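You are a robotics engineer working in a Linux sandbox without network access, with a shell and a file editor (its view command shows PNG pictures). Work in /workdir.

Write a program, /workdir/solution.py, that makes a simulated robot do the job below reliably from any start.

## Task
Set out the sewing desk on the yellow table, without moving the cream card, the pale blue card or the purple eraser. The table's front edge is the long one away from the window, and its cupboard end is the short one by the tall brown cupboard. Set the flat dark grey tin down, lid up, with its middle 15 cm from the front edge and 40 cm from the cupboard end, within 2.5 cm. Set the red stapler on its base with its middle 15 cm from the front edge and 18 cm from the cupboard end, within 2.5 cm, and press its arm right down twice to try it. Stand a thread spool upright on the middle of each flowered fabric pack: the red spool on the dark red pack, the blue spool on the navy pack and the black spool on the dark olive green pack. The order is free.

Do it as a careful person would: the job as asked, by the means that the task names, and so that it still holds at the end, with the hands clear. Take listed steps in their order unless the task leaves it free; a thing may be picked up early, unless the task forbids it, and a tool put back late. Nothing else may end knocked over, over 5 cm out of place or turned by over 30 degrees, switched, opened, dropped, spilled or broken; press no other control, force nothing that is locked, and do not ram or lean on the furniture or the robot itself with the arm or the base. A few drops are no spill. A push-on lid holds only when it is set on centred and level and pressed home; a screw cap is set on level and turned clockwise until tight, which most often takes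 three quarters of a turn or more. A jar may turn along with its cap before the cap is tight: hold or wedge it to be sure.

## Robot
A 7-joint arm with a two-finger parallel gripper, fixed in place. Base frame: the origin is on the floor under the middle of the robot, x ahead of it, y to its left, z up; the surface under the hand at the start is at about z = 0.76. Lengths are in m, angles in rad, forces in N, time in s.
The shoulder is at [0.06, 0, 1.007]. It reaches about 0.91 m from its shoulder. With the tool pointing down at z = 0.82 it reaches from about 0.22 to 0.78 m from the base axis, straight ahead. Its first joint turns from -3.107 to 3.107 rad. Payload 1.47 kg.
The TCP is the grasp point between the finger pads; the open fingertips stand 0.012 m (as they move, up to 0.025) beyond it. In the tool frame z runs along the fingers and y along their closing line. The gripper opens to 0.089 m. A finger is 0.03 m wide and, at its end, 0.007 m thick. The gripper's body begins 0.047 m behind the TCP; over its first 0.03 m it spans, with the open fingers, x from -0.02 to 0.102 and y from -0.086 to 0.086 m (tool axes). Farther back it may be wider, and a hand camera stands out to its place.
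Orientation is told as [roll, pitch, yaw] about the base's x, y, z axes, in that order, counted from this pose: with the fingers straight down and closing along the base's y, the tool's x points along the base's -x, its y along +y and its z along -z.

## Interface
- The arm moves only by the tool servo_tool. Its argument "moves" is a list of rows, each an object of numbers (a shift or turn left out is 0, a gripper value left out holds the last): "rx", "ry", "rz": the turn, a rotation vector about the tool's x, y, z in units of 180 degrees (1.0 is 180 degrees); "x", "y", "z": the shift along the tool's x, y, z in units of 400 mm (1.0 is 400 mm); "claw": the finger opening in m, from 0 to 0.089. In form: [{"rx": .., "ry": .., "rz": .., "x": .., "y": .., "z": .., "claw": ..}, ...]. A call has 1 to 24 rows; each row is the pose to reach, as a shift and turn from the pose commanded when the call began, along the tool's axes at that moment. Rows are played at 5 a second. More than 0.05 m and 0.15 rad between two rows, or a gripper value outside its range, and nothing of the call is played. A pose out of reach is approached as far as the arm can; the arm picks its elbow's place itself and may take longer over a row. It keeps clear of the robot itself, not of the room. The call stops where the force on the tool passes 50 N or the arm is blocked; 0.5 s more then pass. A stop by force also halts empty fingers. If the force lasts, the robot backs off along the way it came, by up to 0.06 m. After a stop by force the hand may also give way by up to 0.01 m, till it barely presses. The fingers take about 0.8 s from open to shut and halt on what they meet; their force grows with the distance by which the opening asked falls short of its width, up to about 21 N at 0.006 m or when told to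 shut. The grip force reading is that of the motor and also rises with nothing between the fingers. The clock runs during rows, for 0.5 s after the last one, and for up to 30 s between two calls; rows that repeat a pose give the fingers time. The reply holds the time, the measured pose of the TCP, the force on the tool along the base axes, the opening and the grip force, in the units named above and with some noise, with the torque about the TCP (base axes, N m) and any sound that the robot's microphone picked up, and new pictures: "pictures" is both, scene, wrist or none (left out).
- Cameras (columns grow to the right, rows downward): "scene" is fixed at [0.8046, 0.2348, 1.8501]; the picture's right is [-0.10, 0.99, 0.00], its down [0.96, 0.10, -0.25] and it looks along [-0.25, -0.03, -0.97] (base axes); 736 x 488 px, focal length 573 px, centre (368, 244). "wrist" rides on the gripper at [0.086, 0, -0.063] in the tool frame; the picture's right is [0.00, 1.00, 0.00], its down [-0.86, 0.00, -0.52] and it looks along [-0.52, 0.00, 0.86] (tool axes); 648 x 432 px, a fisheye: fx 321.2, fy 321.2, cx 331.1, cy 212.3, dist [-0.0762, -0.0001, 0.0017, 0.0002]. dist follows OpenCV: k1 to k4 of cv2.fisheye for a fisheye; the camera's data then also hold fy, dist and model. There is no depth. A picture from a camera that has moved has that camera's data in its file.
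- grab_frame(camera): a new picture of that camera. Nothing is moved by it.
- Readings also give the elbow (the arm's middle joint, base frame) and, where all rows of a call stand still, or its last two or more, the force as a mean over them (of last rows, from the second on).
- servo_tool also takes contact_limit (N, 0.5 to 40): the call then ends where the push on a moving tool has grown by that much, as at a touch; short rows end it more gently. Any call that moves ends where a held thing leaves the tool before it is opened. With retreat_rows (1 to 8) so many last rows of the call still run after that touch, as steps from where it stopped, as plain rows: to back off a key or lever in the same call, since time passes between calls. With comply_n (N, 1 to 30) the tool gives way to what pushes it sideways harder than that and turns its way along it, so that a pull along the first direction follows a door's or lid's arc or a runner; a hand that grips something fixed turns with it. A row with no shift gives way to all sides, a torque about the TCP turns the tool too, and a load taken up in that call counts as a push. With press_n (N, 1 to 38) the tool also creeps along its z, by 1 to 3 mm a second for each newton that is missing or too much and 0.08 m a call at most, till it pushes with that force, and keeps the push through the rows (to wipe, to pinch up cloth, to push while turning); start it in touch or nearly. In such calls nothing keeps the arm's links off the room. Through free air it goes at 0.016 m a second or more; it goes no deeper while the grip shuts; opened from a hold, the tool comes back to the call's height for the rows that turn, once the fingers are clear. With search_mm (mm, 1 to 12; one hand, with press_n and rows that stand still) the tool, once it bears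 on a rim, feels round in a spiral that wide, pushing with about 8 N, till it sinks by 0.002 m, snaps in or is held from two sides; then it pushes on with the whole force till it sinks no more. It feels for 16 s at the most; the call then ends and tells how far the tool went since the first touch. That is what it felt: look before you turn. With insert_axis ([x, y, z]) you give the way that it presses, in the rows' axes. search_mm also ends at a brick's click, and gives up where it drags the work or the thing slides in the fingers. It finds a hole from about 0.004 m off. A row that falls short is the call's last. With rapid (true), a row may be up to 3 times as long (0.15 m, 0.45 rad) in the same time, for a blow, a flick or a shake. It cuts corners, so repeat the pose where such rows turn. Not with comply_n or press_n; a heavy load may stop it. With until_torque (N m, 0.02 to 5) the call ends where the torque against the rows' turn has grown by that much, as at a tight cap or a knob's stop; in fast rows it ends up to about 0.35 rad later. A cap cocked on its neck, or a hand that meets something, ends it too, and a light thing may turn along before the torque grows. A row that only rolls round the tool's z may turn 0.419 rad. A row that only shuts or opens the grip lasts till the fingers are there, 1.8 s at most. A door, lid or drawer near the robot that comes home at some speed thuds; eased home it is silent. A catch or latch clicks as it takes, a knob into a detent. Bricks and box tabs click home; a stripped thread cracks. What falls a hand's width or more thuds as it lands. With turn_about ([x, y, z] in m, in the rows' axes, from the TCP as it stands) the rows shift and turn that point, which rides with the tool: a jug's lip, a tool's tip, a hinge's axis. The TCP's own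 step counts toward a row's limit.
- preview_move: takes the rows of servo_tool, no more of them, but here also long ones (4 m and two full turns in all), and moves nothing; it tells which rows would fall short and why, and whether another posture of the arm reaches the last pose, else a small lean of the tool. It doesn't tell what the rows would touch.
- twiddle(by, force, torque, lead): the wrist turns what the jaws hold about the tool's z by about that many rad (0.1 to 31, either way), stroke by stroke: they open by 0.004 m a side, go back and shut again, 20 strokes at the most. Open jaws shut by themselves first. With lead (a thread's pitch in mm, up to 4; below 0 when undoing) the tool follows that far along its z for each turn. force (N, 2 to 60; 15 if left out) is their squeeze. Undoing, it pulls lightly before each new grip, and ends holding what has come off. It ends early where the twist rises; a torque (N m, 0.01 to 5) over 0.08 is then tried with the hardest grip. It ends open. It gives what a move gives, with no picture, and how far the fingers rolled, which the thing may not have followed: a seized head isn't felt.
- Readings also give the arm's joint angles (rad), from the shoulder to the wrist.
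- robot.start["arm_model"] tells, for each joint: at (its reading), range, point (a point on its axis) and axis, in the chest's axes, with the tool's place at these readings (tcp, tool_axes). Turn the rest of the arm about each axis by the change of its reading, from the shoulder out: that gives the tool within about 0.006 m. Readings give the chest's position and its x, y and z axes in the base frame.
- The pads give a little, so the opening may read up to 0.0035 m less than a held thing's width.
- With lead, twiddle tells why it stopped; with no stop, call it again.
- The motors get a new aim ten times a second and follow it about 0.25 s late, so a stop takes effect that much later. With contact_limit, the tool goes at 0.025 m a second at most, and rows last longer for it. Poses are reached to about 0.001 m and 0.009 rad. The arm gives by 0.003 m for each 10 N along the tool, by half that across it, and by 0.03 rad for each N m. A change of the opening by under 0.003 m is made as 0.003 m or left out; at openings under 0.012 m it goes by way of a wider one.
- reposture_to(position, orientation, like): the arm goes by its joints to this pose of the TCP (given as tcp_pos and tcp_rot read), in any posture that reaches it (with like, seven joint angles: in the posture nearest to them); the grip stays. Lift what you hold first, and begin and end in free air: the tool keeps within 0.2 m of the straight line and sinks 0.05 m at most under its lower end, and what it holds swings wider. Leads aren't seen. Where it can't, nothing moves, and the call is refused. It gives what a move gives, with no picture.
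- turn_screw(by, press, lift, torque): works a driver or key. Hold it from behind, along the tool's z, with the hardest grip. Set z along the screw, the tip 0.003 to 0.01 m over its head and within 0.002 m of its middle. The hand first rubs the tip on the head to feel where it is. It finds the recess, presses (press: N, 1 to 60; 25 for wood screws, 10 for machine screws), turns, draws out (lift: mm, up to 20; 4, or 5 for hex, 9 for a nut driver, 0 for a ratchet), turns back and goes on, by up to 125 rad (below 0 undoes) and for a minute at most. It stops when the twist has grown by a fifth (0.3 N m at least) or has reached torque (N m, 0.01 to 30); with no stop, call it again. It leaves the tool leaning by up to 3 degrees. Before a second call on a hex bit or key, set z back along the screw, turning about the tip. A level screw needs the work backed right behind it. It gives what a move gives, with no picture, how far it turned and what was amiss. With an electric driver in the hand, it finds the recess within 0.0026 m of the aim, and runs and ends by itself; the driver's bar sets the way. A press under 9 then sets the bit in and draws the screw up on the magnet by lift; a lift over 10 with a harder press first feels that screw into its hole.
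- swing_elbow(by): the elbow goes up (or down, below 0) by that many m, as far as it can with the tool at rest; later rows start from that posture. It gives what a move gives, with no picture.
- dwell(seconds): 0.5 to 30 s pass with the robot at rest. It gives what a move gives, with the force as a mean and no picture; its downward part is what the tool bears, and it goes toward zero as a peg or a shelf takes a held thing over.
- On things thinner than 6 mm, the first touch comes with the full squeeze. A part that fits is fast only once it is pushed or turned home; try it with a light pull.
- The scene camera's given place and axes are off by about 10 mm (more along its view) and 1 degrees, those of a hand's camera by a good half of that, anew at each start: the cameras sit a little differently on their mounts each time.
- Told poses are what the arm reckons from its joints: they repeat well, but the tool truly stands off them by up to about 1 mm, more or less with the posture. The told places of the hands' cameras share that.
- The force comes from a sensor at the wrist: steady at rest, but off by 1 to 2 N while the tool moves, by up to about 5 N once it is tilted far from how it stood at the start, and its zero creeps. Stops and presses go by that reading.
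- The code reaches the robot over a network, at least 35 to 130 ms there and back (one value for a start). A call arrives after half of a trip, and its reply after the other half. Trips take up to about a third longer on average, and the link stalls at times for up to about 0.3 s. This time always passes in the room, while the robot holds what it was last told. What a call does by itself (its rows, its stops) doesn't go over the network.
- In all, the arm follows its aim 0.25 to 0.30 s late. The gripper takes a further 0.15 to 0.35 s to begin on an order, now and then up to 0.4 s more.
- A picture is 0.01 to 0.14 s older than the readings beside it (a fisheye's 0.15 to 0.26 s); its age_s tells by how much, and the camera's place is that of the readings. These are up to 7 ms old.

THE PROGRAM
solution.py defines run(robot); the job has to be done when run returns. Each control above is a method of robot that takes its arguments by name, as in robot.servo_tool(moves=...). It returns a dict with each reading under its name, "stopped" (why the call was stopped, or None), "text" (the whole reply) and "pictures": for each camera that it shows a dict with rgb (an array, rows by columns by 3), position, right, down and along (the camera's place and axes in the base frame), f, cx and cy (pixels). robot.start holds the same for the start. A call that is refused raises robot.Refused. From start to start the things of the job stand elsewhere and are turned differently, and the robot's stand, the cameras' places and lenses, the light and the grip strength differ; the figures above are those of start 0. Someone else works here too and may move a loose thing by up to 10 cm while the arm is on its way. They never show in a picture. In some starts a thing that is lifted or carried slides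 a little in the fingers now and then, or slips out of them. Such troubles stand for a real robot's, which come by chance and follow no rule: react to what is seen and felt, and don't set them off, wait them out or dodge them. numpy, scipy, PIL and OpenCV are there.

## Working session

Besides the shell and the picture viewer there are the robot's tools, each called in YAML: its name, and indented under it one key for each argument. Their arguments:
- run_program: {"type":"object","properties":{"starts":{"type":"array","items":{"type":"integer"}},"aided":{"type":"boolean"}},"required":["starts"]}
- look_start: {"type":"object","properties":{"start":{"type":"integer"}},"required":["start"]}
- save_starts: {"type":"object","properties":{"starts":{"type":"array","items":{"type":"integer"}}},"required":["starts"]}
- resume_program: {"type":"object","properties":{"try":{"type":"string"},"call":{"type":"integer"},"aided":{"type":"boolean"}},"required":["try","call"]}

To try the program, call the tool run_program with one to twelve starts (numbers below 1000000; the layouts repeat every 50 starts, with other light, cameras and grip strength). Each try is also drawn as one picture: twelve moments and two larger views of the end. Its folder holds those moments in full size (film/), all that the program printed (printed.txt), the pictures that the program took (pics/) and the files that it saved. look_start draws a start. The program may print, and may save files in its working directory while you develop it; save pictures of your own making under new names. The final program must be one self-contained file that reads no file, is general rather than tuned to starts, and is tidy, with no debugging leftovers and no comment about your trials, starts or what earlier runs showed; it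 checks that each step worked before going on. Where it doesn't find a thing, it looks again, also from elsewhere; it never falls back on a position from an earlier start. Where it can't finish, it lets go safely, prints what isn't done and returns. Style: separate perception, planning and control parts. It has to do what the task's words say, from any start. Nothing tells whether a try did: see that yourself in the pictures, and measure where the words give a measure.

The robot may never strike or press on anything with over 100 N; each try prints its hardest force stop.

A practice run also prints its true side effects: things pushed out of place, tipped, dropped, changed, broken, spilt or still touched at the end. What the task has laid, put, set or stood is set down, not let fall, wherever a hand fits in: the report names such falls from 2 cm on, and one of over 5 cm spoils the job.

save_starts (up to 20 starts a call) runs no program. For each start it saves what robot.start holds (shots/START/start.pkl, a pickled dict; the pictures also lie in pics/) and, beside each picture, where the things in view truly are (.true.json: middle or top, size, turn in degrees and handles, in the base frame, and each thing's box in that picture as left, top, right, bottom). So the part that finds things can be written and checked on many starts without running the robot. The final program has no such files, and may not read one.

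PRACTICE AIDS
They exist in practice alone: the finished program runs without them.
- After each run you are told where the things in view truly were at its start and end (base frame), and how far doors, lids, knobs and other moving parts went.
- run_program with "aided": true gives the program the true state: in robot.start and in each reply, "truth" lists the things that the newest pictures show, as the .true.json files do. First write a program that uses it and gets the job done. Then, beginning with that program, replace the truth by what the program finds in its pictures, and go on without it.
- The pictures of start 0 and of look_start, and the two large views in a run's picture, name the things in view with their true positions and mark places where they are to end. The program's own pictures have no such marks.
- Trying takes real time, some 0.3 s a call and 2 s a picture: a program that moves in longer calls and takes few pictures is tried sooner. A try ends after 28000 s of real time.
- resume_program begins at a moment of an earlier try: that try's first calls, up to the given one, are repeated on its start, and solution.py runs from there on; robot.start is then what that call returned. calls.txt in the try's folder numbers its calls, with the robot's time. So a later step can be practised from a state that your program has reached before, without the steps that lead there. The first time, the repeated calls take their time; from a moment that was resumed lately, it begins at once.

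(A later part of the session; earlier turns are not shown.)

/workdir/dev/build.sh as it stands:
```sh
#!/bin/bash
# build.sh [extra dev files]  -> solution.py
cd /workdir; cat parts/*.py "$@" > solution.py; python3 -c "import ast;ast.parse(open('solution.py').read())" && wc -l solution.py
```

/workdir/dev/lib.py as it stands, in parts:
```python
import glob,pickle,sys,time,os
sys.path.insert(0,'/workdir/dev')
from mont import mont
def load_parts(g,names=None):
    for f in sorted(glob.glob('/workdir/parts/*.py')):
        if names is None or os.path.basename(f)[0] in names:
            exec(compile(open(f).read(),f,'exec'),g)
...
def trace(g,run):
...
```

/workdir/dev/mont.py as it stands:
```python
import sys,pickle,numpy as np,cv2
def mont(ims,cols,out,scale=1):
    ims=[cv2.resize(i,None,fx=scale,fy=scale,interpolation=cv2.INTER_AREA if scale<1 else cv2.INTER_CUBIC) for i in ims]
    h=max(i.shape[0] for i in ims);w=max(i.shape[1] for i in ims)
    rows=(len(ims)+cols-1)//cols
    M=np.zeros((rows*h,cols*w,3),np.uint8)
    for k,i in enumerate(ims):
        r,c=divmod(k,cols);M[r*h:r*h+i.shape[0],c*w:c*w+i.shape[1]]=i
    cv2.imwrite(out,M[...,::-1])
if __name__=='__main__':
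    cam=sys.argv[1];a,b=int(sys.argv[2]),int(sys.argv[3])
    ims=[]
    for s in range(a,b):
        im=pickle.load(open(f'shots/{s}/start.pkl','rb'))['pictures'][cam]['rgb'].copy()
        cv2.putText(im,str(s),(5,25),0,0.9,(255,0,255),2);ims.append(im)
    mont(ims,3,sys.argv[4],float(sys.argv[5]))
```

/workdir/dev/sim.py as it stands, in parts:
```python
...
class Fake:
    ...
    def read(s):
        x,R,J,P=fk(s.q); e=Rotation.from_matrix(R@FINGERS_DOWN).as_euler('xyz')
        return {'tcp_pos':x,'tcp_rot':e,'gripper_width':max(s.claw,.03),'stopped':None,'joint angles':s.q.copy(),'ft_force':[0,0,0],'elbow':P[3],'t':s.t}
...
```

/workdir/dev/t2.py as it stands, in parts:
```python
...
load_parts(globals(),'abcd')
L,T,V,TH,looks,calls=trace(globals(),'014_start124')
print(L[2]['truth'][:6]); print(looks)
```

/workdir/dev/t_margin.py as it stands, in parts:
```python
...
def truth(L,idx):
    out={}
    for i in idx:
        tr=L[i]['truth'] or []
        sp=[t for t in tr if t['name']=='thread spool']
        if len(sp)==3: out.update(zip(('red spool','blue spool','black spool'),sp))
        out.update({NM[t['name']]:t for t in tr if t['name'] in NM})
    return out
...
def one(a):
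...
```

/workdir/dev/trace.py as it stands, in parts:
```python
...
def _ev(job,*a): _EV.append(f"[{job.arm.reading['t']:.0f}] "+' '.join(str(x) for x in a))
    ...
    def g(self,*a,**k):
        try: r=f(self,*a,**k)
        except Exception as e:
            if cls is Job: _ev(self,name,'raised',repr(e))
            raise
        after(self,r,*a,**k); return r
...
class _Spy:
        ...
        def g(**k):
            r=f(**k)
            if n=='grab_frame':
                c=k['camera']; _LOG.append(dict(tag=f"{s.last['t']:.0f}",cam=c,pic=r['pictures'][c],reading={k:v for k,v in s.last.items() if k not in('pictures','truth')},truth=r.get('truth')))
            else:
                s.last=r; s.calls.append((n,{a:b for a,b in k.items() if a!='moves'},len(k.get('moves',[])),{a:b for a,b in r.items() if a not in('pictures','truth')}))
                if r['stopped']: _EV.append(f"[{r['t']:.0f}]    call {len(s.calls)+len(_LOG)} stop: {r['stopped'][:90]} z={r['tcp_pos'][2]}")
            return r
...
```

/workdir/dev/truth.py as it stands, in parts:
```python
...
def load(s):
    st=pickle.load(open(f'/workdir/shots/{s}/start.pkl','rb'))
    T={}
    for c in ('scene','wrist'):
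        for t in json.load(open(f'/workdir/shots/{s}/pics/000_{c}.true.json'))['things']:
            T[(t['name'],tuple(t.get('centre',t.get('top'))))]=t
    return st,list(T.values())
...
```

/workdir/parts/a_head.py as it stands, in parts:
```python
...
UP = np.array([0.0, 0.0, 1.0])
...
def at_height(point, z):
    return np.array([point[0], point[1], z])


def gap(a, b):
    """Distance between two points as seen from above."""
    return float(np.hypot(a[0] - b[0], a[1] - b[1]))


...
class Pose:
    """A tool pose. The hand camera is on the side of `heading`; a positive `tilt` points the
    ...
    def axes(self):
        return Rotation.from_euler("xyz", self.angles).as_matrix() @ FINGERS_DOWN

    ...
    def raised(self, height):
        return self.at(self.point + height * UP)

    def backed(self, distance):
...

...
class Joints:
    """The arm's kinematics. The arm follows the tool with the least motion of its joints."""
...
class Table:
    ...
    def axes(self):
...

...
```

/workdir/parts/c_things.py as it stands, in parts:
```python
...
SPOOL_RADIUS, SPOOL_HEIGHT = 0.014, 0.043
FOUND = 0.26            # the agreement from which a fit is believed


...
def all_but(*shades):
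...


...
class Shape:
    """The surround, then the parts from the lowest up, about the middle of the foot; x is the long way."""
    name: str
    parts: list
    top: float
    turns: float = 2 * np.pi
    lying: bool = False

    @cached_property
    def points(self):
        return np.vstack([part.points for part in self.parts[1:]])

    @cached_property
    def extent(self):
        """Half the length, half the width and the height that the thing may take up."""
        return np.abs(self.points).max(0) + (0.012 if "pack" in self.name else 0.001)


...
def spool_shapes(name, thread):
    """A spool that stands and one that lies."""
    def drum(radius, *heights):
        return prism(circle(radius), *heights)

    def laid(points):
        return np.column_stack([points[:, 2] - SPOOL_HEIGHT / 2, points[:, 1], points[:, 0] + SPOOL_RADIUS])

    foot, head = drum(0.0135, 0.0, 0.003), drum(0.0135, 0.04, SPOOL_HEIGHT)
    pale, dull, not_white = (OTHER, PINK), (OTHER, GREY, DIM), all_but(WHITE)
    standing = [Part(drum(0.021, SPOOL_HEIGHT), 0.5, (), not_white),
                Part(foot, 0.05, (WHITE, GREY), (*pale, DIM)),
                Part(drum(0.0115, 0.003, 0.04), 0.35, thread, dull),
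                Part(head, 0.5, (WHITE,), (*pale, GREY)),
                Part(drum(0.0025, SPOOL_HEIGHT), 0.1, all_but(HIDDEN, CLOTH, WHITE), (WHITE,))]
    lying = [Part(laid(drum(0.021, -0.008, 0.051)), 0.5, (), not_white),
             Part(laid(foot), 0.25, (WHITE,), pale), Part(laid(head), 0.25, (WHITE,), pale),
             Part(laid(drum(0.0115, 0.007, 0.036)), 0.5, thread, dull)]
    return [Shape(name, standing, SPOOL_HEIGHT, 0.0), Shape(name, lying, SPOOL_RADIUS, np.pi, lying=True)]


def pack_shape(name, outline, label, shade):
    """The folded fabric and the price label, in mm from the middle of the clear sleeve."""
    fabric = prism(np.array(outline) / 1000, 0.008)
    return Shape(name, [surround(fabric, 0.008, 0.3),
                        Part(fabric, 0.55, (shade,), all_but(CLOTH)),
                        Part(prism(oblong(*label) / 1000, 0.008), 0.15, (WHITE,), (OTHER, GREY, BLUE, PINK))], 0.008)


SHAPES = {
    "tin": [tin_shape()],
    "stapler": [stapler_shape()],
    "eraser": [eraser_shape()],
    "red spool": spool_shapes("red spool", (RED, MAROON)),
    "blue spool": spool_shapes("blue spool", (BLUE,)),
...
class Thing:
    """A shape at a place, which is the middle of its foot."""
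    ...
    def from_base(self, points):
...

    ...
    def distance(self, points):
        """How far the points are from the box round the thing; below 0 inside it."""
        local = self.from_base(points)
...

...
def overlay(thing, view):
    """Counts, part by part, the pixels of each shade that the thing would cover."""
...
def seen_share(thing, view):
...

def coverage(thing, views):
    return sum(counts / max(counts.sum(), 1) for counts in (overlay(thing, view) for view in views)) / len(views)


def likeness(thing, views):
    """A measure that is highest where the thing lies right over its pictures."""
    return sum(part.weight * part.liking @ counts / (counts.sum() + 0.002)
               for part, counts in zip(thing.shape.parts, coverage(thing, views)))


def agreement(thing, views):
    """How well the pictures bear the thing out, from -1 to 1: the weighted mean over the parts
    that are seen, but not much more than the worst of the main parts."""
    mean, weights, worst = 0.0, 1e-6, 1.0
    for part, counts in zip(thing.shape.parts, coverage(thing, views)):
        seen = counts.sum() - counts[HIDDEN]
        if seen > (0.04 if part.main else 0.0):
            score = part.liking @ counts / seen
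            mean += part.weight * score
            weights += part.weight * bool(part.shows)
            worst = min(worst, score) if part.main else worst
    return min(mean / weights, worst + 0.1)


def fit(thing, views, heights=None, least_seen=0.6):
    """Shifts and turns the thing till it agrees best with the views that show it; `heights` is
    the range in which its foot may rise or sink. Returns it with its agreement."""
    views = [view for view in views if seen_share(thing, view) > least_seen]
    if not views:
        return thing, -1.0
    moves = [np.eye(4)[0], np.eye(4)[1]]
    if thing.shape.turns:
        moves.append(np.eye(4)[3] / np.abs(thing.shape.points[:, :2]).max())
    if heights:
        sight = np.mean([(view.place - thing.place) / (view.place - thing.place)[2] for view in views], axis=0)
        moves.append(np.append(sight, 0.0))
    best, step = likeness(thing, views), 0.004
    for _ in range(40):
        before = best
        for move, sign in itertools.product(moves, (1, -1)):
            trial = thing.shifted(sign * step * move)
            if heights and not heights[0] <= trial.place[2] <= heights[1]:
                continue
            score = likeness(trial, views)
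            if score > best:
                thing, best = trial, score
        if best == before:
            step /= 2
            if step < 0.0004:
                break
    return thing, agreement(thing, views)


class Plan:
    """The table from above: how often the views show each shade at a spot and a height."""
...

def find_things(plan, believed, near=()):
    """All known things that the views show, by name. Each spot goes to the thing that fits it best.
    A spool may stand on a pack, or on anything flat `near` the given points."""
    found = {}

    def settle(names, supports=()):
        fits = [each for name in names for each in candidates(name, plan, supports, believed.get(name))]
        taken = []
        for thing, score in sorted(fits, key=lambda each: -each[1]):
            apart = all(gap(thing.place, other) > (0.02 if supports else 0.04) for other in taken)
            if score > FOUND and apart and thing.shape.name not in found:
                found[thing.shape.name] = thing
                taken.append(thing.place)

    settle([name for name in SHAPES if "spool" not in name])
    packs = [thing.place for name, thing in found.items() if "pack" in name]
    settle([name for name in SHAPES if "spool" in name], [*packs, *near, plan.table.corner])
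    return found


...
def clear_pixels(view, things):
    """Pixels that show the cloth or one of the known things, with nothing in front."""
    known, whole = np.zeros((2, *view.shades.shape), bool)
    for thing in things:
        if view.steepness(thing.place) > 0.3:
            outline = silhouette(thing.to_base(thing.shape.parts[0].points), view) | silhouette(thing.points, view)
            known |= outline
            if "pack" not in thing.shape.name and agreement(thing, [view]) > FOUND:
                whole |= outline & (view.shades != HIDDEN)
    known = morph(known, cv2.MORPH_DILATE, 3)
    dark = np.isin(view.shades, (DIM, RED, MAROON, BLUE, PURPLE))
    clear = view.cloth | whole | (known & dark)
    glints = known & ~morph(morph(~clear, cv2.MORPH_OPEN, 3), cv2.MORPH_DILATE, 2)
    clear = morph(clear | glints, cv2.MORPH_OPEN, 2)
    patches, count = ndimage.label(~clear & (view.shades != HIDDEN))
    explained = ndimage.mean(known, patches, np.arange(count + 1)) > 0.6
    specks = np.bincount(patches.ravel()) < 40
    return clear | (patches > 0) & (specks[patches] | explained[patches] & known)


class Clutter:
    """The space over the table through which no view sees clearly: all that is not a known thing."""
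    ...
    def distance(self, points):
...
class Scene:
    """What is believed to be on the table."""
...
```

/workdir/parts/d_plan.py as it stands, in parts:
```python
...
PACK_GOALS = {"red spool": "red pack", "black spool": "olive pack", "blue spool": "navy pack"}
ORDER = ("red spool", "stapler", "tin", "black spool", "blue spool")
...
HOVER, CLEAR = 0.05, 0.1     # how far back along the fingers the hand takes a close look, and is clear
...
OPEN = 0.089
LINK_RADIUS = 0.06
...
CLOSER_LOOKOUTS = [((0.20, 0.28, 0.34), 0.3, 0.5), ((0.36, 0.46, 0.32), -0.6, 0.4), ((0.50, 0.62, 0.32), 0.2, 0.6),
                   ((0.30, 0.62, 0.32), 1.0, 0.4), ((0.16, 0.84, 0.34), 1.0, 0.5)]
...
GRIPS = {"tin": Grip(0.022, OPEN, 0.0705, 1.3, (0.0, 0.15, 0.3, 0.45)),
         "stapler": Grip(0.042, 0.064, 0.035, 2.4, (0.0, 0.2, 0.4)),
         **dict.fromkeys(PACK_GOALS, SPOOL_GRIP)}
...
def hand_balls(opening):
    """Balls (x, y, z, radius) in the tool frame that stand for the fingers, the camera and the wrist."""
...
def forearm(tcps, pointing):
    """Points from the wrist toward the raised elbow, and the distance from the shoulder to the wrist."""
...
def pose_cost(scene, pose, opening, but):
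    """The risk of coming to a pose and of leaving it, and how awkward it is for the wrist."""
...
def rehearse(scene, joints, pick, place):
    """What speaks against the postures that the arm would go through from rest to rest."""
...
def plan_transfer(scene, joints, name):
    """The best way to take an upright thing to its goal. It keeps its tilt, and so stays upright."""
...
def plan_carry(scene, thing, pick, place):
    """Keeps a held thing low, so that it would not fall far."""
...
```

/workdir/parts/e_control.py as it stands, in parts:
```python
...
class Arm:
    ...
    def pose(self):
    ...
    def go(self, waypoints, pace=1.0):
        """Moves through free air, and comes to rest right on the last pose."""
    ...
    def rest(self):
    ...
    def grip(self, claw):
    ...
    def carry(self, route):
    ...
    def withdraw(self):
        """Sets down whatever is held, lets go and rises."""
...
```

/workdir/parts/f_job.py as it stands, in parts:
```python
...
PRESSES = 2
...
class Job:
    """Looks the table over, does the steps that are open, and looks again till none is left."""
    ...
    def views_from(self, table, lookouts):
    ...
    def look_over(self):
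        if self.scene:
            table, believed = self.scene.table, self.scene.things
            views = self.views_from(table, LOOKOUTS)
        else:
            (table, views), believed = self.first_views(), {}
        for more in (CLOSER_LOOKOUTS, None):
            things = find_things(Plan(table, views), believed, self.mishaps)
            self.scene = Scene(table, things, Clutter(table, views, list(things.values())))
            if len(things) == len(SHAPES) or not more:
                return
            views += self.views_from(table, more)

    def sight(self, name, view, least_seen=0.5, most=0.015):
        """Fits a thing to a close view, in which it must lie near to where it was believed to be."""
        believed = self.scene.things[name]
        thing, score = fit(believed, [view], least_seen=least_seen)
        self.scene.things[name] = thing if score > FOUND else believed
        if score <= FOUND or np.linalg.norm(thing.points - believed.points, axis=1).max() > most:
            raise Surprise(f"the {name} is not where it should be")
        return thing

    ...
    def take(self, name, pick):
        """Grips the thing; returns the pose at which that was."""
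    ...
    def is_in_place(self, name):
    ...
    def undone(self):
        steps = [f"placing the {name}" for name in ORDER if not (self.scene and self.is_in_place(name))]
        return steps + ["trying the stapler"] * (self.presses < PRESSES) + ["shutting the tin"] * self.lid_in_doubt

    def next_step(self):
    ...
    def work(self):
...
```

```bash
cd /workdir && cat > dev/t3.py <<'E'
import sys;sys.path.insert(0,'/workdir/dev')
from lib import *
load_parts(globals(),'abcd')
def parts(scene,pose,opening,but):
    way=[pose, pose.raised(0.025), pose.backed(0.025), pose.backed(HOVER), pose.backed(CLEAR), pose.backed(CLEAR).raised(0.05)]
    balls=hand_balls(opening); tcps=np.array([w.point for w in way]); arm,st=forearm(tcps,pose.axes[:,2])
    pts=np.concatenate([tcps[:,None]+balls[:,:3]@pose.axes.T,arm],1); r=np.append(balls[:,3],[LINK_RADIUS]*4)
    d={n[:7]:round(1000*(t.distance(pts)-r).min()) for n,t in scene.things.items() if n not in but}
    c=scene.clutter.distance(pts)-r*np.where(r>.02,1.3,1); k=np.unravel_index(c.argmin(),c.shape)
    return {k:v for k,v in d.items() if v<16},'clut',round(c.min()*1000),np.round(scene.table.from_base(pts[k])*1000),'stretch',round(st.max(),3),'cost',round(pose_cost(scene,pose,opening,but),1)
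for run,k in (('014_start108',1),('014_start113',0),('014_start122',1),('014_start105',0),('014_start124',0)):
    L,T,V,TH,looks,calls=trace(globals(),run); e=looks[k]
    views=[V(i) for i in range(e-8,e+1)]; th=TH(k); sc=Scene(T,th,Clutter(T,views,list(th.values())))
    J=Joints(pickle.load(open(f'/workdir/shots/{int(run[9:])%50}/start.pkl','rb')))
    def rep(tag,n='red spool'):
        p=plan_transfer(sc,J,n); print(run,tag,'cost',round(p.cost,1),'tilt',p.pick.tilt,'reh',round(rehearse(sc,J,p.pick,p.place),1)); print('   pick',*parts(sc,p.pick,GRIPS[n].opening,[n])); print('   place',*parts(sc,p.place,GRIPS[n].opening,[n,PACK_GOALS.get(n)]))
    if run[-3:] in('105','124'): rep('tin','tin'); continue
    rep('first')
    for n in ('stapler','tin','black spool'): sc.things[n]=plan_transfer(sc,J,n).result
    rep('before blue')
    sc.things['blue spool']=plan_transfer(sc,J,'blue spool').result
    rep('after blue')
E
export OMP_NUM_THREADS=1 OPENBLAS_NUM_THREADS=1; time python3 dev/t3.py
```

```text
014_start108 first cost 18.2 tilt 1.0 reh 0.0
   pick {'navy pa': -3} clut 84 [342. 492. 118.] stretch 0.628 cost 15.9
   place {'navy pa': 14} clut 19 [522. 301.  76.] stretch 0.565 cost 1.1
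014_start108 before blue cost 18.2 tilt 1.0 reh 0.0
   pick {'tin': 1, 'navy pa': -3} clut 84 [342. 492. 118.] stretch 0.628 cost 15.9
   place {'navy pa': 14} clut 19 [522. 301.  76.] stretch 0.565 cost 1.1
014_start108 after blue cost 18.5 tilt 0.85 reh 2.2
   pick {'tin': 15, 'navy pa': -2} clut 129 [261. 387. 170.] stretch 0.294 cost 13.7
   place {} clut 5 [481. 297. 182.] stretch 0.542 cost 2.3
014_start113 first cost 10.8 tilt 0.85 reh 3.3
   pick {'navy pa': 7} clut 94 [198. 412.  79.] stretch 0.232 cost 3.4
   place {} clut 0 [484. 296. 180.] stretch 0.459 cost 3.7
014_start113 before blue cost 10.8 tilt 0.85 reh 3.3
   pick {'tin': 9, 'navy pa': 7} clut 94 [198. 412.  79.] stretch 0.232 cost 3.4
   place {} clut 0 [484. 296. 180.] stretch 0.459 cost 3.7
014_start113 after blue cost 10.8 tilt 0.85 reh 3.3
   pick {'tin': 9, 'navy pa': 7} clut 94 [198. 412.  79.] stretch 0.232 cost 3.4
   place {} clut 0 [484. 296. 180.] stretch 0.459 cost 3.7
014_start122 first cost 8.1 tilt 1.0 reh 1.1
   pick {'navy pa': 5} clut 113 [259. 297.  62.] stretch 0.201 cost 5.6
   place {} clut 16 [471. 310. 180.] stretch 0.432 cost 1.2
014_start122 before blue cost 8.1 tilt 1.0 reh 1.1
   pick {'tin': 11, 'navy pa': 5} clut 113 [259. 297.  62.] stretch 0.201 cost 5.6
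   place {} clut 16 [471. 310. 180.] stretch 0.432 cost 1.2
014_start122 after blue cost 8.3 tilt 1.0 reh 1.1
   pick {'tin': 11, 'navy pa': 5} clut 113 [259. 297.  62.] stretch 0.201 cost 5.6
   place {'blue sp': 15} clut 17 [523. 303.  74.] stretch 0.477 cost 1.2
014_start105 tin cost 23.5 tilt 0.45 reh 0.0
   pick {} clut 15 [284. 865. 123.] stretch 0.644 cost 12.5
   place {'stapler': 8} clut 51 [204. 253. 351.] stretch 0.344 cost 2.3
014_start124 tin cost 13.3 tilt 0.3 reh 0.1
   pick {} clut 22 [372. 809. 230.] stretch 0.643 cost 12.3
   place {} clut 144 [171. 370. 260.] stretch 0.254 cost 0.1
real	0m40.983s
user	0m40.455s
sys	0m0.274s
```

```bash
cd /workdir && python3 - <<'E'
import re
p='parts/c_things.py'; s=open(p).read()
s=s.replace('''FOUND = 0.26            # the agreement from which a fit is believed
''','')
s=s.replace('''    turns: float = 2 * np.pi
    lying: bool = False

    @cached_property
    def points''','''    turns: float = 2 * np.pi
    lying: bool = False
    believable: float = 0.28    # the agreement with the pictures from which a fit is believed

    @cached_property
    def points''')
s=s.replace("pale, dull, not_white = (OTHER, PINK), (OTHER, GREY, DIM), all_but(WHITE)","pale, dull, not_white = (OTHER, PINK), (OTHER, GREY, DIM, PINK, WHITE), all_but(WHITE)")
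s=s.replace('''(WHITE,), (OTHER, GREY, BLUE, PINK))], 0.008)''','''(WHITE,), (OTHER, GREY, BLUE, PINK))],
                 0.008, believable=0.18)''')
s=s.replace('''    mean, weights, worst = 0.0, 1e-6, 1.0
    for part, counts in zip(thing.shape.parts, coverage(thing, views)):
        seen = counts.sum() - counts[HIDDEN]
        if seen > (0.04 if part.main else 0.0):
            score = part.liking @ counts / seen
            mean += part.weight * score
            weights += part.weight * bool(part.shows)
            worst = min(worst, score) if part.main else worst
    return min(mean / weights, worst + 0.1)''','''    mean, weights, worst = 0.0, 1e-6, 1.0
    for part, counts in zip(thing.shape.parts, sum(overlay(thing, view) for view in views)):
        seen = counts.sum() - counts[HIDDEN]
        score = part.liking @ counts / (seen + (20 if part.main else 1))
        mean += part.weight * score
        weights += part.weight * bool(seen and part.shows)
        worst = min(worst, score) if part.main else worst
    return min(mean / weights, worst + 0.1)''')
s=s.replace('''def find_things(plan''','''def clash(one, other):
    """Whether two things are too near for both to be there. Any thing may stand on a pack."""
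    packs = ["pack" in thing.shape.name for thing in (one, other)]
    if any(packs):
        return all(packs) and gap(one.place, other.place) < 0.04
    return min(one.distance(other.place), other.distance(one.place)) < 0.005


def find_things(plan''')
s=s.replace('''        taken = []
        for thing, score in sorted(fits, key=lambda each: -each[1]):
            apart = all(gap(thing.place, other) > (0.02 if supports else 0.04) for other in taken)
            if score > FOUND and apart and thing.shape.name not in found:
                found[thing.shape.name] = thing
                taken.append(thing.place)
''','''        for thing, score in sorted(fits, key=lambda each: -each[1]):
            if score > thing.shape.believable and not any(clash(thing, other) for other in found.values()):
                found.setdefault(thing.shape.name, thing)
''')
s=s.replace("agreement(thing, [view]) > FOUND","agreement(thing, [view]) > thing.shape.believable")
open(p,'w').write(s)
p='parts/f_job.py'; s=open(p).read()
s=s.replace('''        self.scene.things[name] = thing if score > FOUND else believed
        if score <= FOUND or''','''        seen = score > thing.shape.believable
        self.scene.things[name] = thing if seen else believed
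        if not seen or''')
open(p,'w').write(s)
E
grep -n FOUND parts/*.py; export OMP_NUM_THREADS=1 OPENBLAS_NUM_THREADS=1; time python3 dev/t_margin.py
```

```text
tin 28 WRONG [] 
  true low [(0.74, 'start101/1'), (0.79, 'start142/2'), (0.82, 'start114/1')] 
  false high [(-1.0, None, 'start1/0'), (-1.0, None, 'start1/11'), (-1.0, None, 'start26/0')]
stapler 28 WRONG [] 
  true low [(0.74, 'start26/0'), (0.74, 'start101/0'), (0.75, 'start26/2')] 
  false high [(-1.0, None, 'start1/0'), (-1.0, None, 'start1/11'), (-1.0, None, 'start26/0')]
eraser 28 WRONG [] 
  true low [(0.38, 'start26/2'), (0.59, 'start108/0'), (0.64, 'start105/1')] 
  false high [(0.1, ([67, 633, 0], False), 'start105/1'), (0.1, ([32, 731, 0], False), 'start125/0'), (0.1, ([87, 628, 0], False), 'start104/0')]
red spool 28 WRONG [] 
  true low [(0.67, 'start124/0'), (0.67, 'start124/8'), (0.7, 'start1/0')] 
  false high [(0.27, ([484, 618, 0], True), 'start1/11'), (0.26, ([490, 319, -1], True), 'start122/0'), (0.25, ([489, 322, -1], True), 'start26/0')]
blue spool 28 WRONG [] 
  true low [(0.61, 'start125/0'), (0.61, 'start105/0'), (0.62, 'start124/0')] 
  false high [(0.28, ([413, 370, 7], True), 'start111/1'), (0.26, ([414, 370, 4], True), 'start105/1'), (0.25, ([414, 371, 10], True), 'start111/0')]
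black spool 28 WRONG [] 
  true low [(0.78, 'start124/0'), (0.78, 'start113/1'), (0.78, 'start26/0')] 
  false high [(0.44, ([635, 921, 12], False), 'start108/2'), (0.43, ([603, 918, 17], False), 'start1/11'), (0.42, ([633, 920, 1], False), 'start108/0')]
red pack 28 WRONG [] 
  true low [(0.39, 'start101/1'), (0.42, 'start101/0'), (0.42, 'start114/1')] 
  false high [(0.2, ([452, 311, -4], False), 'start125/0'), (0.18, ([451, 310, -4], False), 'start113/1'), (0.17, ([452, 312, -4], False), 'start106/0')]
navy pack 28 WRONG [] 
  true low [(0.33, 'start101/1'), (0.33, 'start124/8'), (0.33, 'start124/0')] 
  false high [(0.07, ([482, 589, -2], False), 'start26/0'), (0.07, ([482, 589, 0], False), 'start105/1'), (0.07, ([481, 589, -1], False), 'start26/2')]
olive pack 28 WRONG [] 
  true low [(0.38, 'start113/0'), (0.38, 'start124/0'), (0.39, 'start124/8')] 
  false high [(0.29, ([518, 418, -4], False), 'start142/2'), (0.28, ([514, 417, -4], False), 'start104/1'), (0.27, ([488, 439, -3], False), 'start1/11')]
real	1m31.687s
user	2m59.338s
sys	0m1.271s
```

```bash
cd /workdir && cat > dev/t_sight.py <<'E'
import sys,re;sys.path.insert(0,'/workdir/dev')
from lib import *
load_parts(globals(),'abcd')
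NM={'tin':'button tin','stapler':'stapler'}
R={}
for f in sorted(glob.glob('/workdir/runs/*/events.txt')):
    run=f.split('/')[-2]
    if len(sys.argv)>1 and not any(a in run for a in sys.argv[1:]): continue
    ev=re.findall(r'sight (.*) pic (\d+) moved (\S+) q (\S+)',open(f).read())
    if not ev: continue
    L,T,V,TH,looks,calls=trace(globals(),run)
    for n,i,m,q in ev:
        i=int(i); tr=[t for t in L[i]['truth'] or [] if t['name']==NM.get(n,'thread spool')]
        if not tr or float(q)<.15: continue
        t=min(tr,key=lambda t:gap(t['centre'],L[i]['reading']['tcp_pos']))
        lying=t['tilt']>45
        th=Thing(SHAPES[n][int(lying)],at_height(t['centre'],t['foot_top_z'][0]),np.radians(t['yaw']+180))
        v=V(i); g,s=fit(th,[v],least_seen=.2)
        R.setdefault(n,[]).append((round(float(s),2),q,run[4:],i,round(1000*gap(g.place,th.place),1),round(float(seen_share(th,v)),2)))
for n,r in R.items(): print(n,len(r),sorted(r)[:4],'\n   err',sorted(r,key=lambda x:-x[4])[:3])
E
export OMP_NUM_THREADS=1 OPENBLAS_NUM_THREADS=1; time python3 dev/t_sight.py
```

```text
red spool 39 [(-1.0, '0.76', 'start113', 42, 0.0, 0.01), (-0.17, '0.78', 'start108', 50, 12.2, 0.36), (0.1, '0.74', 'start105', 11, 0.5, 1.0), (0.1, '0.86', 'start142', 9, 1.0, 1.0)] 
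   err [(-0.17, '0.78', 'start108', 50, 12.2, 0.36), (0.1, '0.92', 'start26', 10, 1.8, 1.0), (0.1, '0.91', 'start122', 47, 1.8, 0.99)]
stapler 57 [(0.46, '0.51', 'start106', 21, 0.0, 1.0), (0.49, '0.52', 'start104', 21, 0.5, 0.99), (0.5, '0.52', 'start113', 14, 3.5, 1.0), (0.55, '0.54', 'start113', 9, 1.5, 1.0)] 
   err [(0.62, '0.65', 'start142', 15, 8.1, 1.0), (0.6, '0.61', 'start108', 25, 6.5, 0.97), (0.64, '0.64', 'start125', 21, 6.5, 0.92)]
black spool 39 [(0.1, '0.85', 'start113', 30, 1.0, 1.0), (0.1, '0.85', 'start114', 34, 0.5, 1.0), (0.1, '0.86', 'start104', 34, 0.7, 1.0), (0.1, '0.87', 'start125', 34, 0.7, 1.0)] 
   err [(0.88, '0.88', 'start26', 16, 3.6, 1.0), (0.76, '0.73', 'start26', 15, 2.5, 1.0), (0.44, '0.91', 'start105', 25, 2.0, 1.0)]
blue spool 44 [(0.76, '0.73', 'start111', 37, 1.6, 1.0), (0.8, '0.75', 'start122', 44, 2.1, 1.0), (0.82, '0.80', 'start105', 34, 2.5, 1.0), (0.82, '0.81', 'start114', 40, 1.1, 1.0)] 
   err [(0.83, '0.83', 'start101', 42, 2.9, 1.0), (0.82, '0.80', 'start105', 34, 2.5, 1.0), (0.84, '0.84', 'start106', 34, 2.5, 1.0)]
tin 33 [(0.54, '0.55', 'start106', 25, 3.6, 0.85), (0.73, '0.74', 'start101', 29, 3.0, 0.96), (0.74, '0.73', 'start106', 23, 2.2, 1.0), (0.85, '0.86', 'start122', 29, 2.0, 0.88)] 
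   err [(0.54, '0.55', 'start106', 25, 3.6, 0.85), (0.95, '0.95', 'start114', 25, 3.2, 0.9), (0.73, '0.74', 'start101', 29, 3.0, 0.96)]
real	0m19.446s
user	0m18.983s
sys	0m0.313s
```

```bash
cd /workdir && python3 - <<'E'
p='parts/c_things.py'; s=open(p).read()
a=s.index('def coverage('); b=s.index('def fit(')
s=s[:a]+'''def likeness(thing, views):
    """A measure that is highest where the thing lies right over its pictures."""
    shares = sum(counts / max(counts.sum(), 1) for counts in (overlay(thing, view) for view in views)) / len(views)
    return sum(part.weight * part.liking @ share / (share.sum() + 0.002)
               for part, share in zip(thing.shape.parts, shares))


def agreement(thing, views):
    """How well the pictures bear the thing out, from -1 to 1: the weighted mean over its parts,
    but not much more than the worst of the main parts. A part of which little shows counts less."""
    counts = sum(overlay(thing, view) for view in views)
    mean, weights, worst = 0.0, 1e-6, 1.0
    for part, own in zip(thing.shape.parts, counts):
        seen = own.sum() - own[HIDDEN]
        score = part.liking @ own / max(seen, 1)
        sure = min(seen / (0.12 * counts.sum() + 1 if part.main else 1), 1.0)
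        mean += sure * part.weight * score
        weights += sure * part.weight * bool(part.shows)
        if part.main:
            worst = min(worst, 1 - sure * (1 - score))
    return min(mean / weights, worst + 0.1)


'''+s[b:]
s=s.replace('believable: float = 0.28 ','believable: float = 0.3  ')
open(p,'w').write(s)
E
sed -i "s/t=min(tr,key=lambda t:gap(t\['centre'\],L\[i\]\['reading'\]\['tcp_pos'\]))/P=Pose.read(L[i]['reading']); t=min(tr,key=lambda t:np.linalg.norm((np.array(t['centre'])-P.point)@P.axes[:,:2]))/" dev/t_sight.py
export OMP_NUM_THREADS=1 OPENBLAS_NUM_THREADS=1; python3 dev/t_sight.py; python3 dev/t_margin.py | grep -A2 'spool\|pack' | cut -c1-200
```

```text
red spool 39 [(0.75, '0.33', 'start122', 45, 1.1, 1.0), (0.75, '0.74', 'start105', 11, 0.5, 1.0), (0.82, '0.76', 'start113', 42, 0.0, 1.0), (0.83, '0.72', 'start142', 14, 1.1, 1.0)] 
   err [(0.91, '0.92', 'start26', 10, 1.8, 1.0), (0.92, '0.91', 'start122', 47, 1.8, 0.99), (0.92, '0.92', 'start1', 10, 1.6, 0.88)]
stapler 57 [(0.46, '0.51', 'start106', 21, 0.0, 1.0), (0.49, '0.52', 'start104', 21, 0.5, 0.99), (0.5, '0.52', 'start113', 14, 3.5, 1.0), (0.55, '0.54', 'start113', 9, 1.5, 1.0)] 
   err [(0.62, '0.65', 'start142', 15, 8.1, 1.0), (0.6, '0.61', 'start108', 25, 6.5, 0.97), (0.64, '0.64', 'start125', 21, 6.5, 0.92)]
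black spool 39 [(0.74, '0.72', 'start142', 28, 1.6, 1.0), (0.83, '0.83', 'start106', 40, 1.1, 1.0), (0.84, '0.87', 'start122', 35, 1.0, 1.0), (0.85, '0.83', 'start106', 35, 1.6, 1.0)] 
   err [(0.89, '0.88', 'start26', 16, 3.6, 1.0), (0.87, '0.73', 'start26', 15, 2.5, 1.0), (0.92, '0.91', 'start105', 25, 2.0, 1.0)]
blue spool 44 [(0.77, '0.73', 'start111', 37, 1.6, 1.0), (0.83, '0.81', 'start114', 40, 1.1, 1.0), (0.84, '0.75', 'start122', 44, 2.1, 1.0), (0.84, '0.83', 'start101', 42, 2.9, 1.0)] 
   err [(0.84, '0.83', 'start101', 42, 2.9, 1.0), (0.85, '0.80', 'start105', 34, 2.5, 1.0), (0.87, '0.84', 'start106', 34, 2.5, 1.0)]
tin 33 [(0.54, '0.55', 'start106', 25, 3.6, 0.85), (0.74, '0.73', 'start106', 23, 2.2, 1.0), (0.74, '0.74', 'start101', 29, 3.0, 0.96), (0.85, '0.86', 'start122', 29, 2.0, 0.88)] 
   err [(0.54, '0.55', 'start106', 25, 3.6, 0.85), (0.95, '0.95', 'start114', 25, 3.2, 0.9), (0.74, '0.74', 'start101', 29, 3.0, 0.96)]
red spool 28 WRONG [] 
  true low [(0.71, 'start124/0'), (0.71, 'start124/8'), (0.74, 'start26/2')] 
  false high [(0.27, ([484, 618, 0], True), 'start1/11'), (0.26, ([111, 144, -1], False), 'start124/8'), (0.26, ([490, 319, -1], True), 'start122/0')]
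blue spool 28 WRONG [] 
  true low [(0.62, 'start105/0'), (0.62, 'start125/0'), (0.63, 'start124/0')] 
  false high [(0.28, ([413, 370, 7], True), 'start111/1'), (0.26, ([111, 144, -1], False), 'start124/8'), (0.26, ([414, 370, 4], True), 'start105/1')]
black spool 28 WRONG [] 
  true low [(0.79, 'start124/0'), (0.79, 'start113/1'), (0.79, 'start122/0')] 
  false high [(0.45, ([635, 921, 12], False), 'start108/2'), (0.45, ([603, 918, 17], False), 'start1/11'), (0.43, ([633, 920, 1], False), 'start108/0')]
red pack 28 WRONG [] 
  true low [(0.4, 'start101/1'), (0.42, 'start101/0'), (0.42, 'start114/1')] 
  false high [(0.2, ([452, 311, -4], False), 'start125/0'), (0.18, ([451, 310, -4], False), 'start113/1'), (0.17, ([452, 312, -4], False), 'start106/0')]
navy pack 28 WRONG [] 
  true low [(0.33, 'start101/1'), (0.33, 'start124/8'), (0.33, 'start124/0')] 
  false high [(0.07, ([482, 589, -2], False), 'start26/0'), (0.07, ([482, 589, 0], False), 'start105/1'), (0.07, ([481, 589, -1], False), 'start26/2')]
olive pack 28 WRONG [] 
  true low [(0.38, 'start113/0'), (0.38, 'start124/0'), (0.39, 'start124/8')] 
  false high [(0.29, ([518, 418, -4], False), 'start142/2'), (0.28, ([514, 417, -4], False), 'start104/1'), (0.27, ([488, 439, -3], False), 'start1/11')]
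```

```bash
cd /workdir && python3 - <<'E'
p='parts/f_job.py'; s=open(p).read()
s=s.replace('''        steps = [f"placing the {name}" for name in ORDER if not (self.scene and self.is_in_place(name))]
        return steps + ["trying the stapler"] * (self.presses < PRESSES) + ["shutting the tin"] * self.lid_in_doubt
''','''        steps = {f"placing the {name}": not (self.scene and self.is_in_place(name)) for name in ORDER}
        steps.update({"trying the stapler": self.presses < PRESSES, "shutting the tin": self.lid_in_doubt})
        return [step for step, is_open in steps.items() if is_open]
''')
s=s.replace('''        for more in (CLOSER_LOOKOUTS, None):
            things = find_things(Plan(table, views), believed, self.mishaps)
            self.scene = Scene(table, things, Clutter(table, views, list(things.values())))
            if len(things) == len(SHAPES) or not more:
                return
            views += self.views_from(table, more)
''','''        self.scene = read_scene(table, views, believed, self.mishaps)
        stuck = any(self.attempts[name] >= 2 and name not in self.placed for name in ORDER)
        if stuck or len(self.scene.things) < len(SHAPES):
            views += self.views_from(table, CLOSER_LOOKOUTS)
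            self.scene = read_scene(table, views, believed, self.mishaps)
''')
open(p,'w').write(s)
p='parts/c_things.py'; s=open(p).read()
s=s.rstrip('\n')+'''


def read_scene(table, views, believed, near):
    things = find_things(Plan(table, views), believed, near)
    return Scene(table, things, Clutter(table, views, list(things.values())))
'''
open(p,'w').write(s)
E
cat > dev/hook_drop.py <<'E'


def _dev(robot):
    import os,random
    job=Job(robot); job.look_over()
    n=int(os.getcwd().split('start')[-1].split('/')[0]) if 'start' in os.getcwd() else int(robot.start['pictures']['scene']['rgb'].sum())
    modes=[('red spool',0.0,1),('blue spool',0.5,1),('black spool',1.0,1),('blue spool',1.0,1),('red spool',0.6,1),('black spool',0.0,1),('stapler',0.5,0),('tin',0.5,0),('stapler',0.3,2),('tin',0.3,2)]
    name,frac,tip=modes[n%len(modes)]; _ev(job,'HOOK',os.getcwd(),name,frac,tip)
    try:
        plan=plan_transfer(job.scene,job.arm.joints,name); pick=job.take(name,plan.pick)
        route=plan_carry(job.scene,job.scene.things[name],pick,plan.place); job.arm.carry(route[:max(2,int(frac*len(route)))])
        a=job.arm.aim
        if tip==1: job.arm.go([Pose(a.point,a.heading,a.tilt-0.9 if a.tilt>.35 else a.tilt+.9)],pace=.5)
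        if tip==2: job.arm.go([Pose(a.point+.01*UP,a.heading,a.tilt+.15,.2)],pace=.5)
        job.lid_in_doubt=name=='tin'
        job.arm.grip(OPEN); job.arm.rest()
    except Surprise as e: _ev(job,'hook surprise',e)
    job.mishaps.append(job.arm.pose.point); job.arm.withdraw()
    job.work(); print('undone',job.undone())
E
dev/build.sh dev/trace.py dev/hook_drop.py
```

```text
1654 solution.py
```

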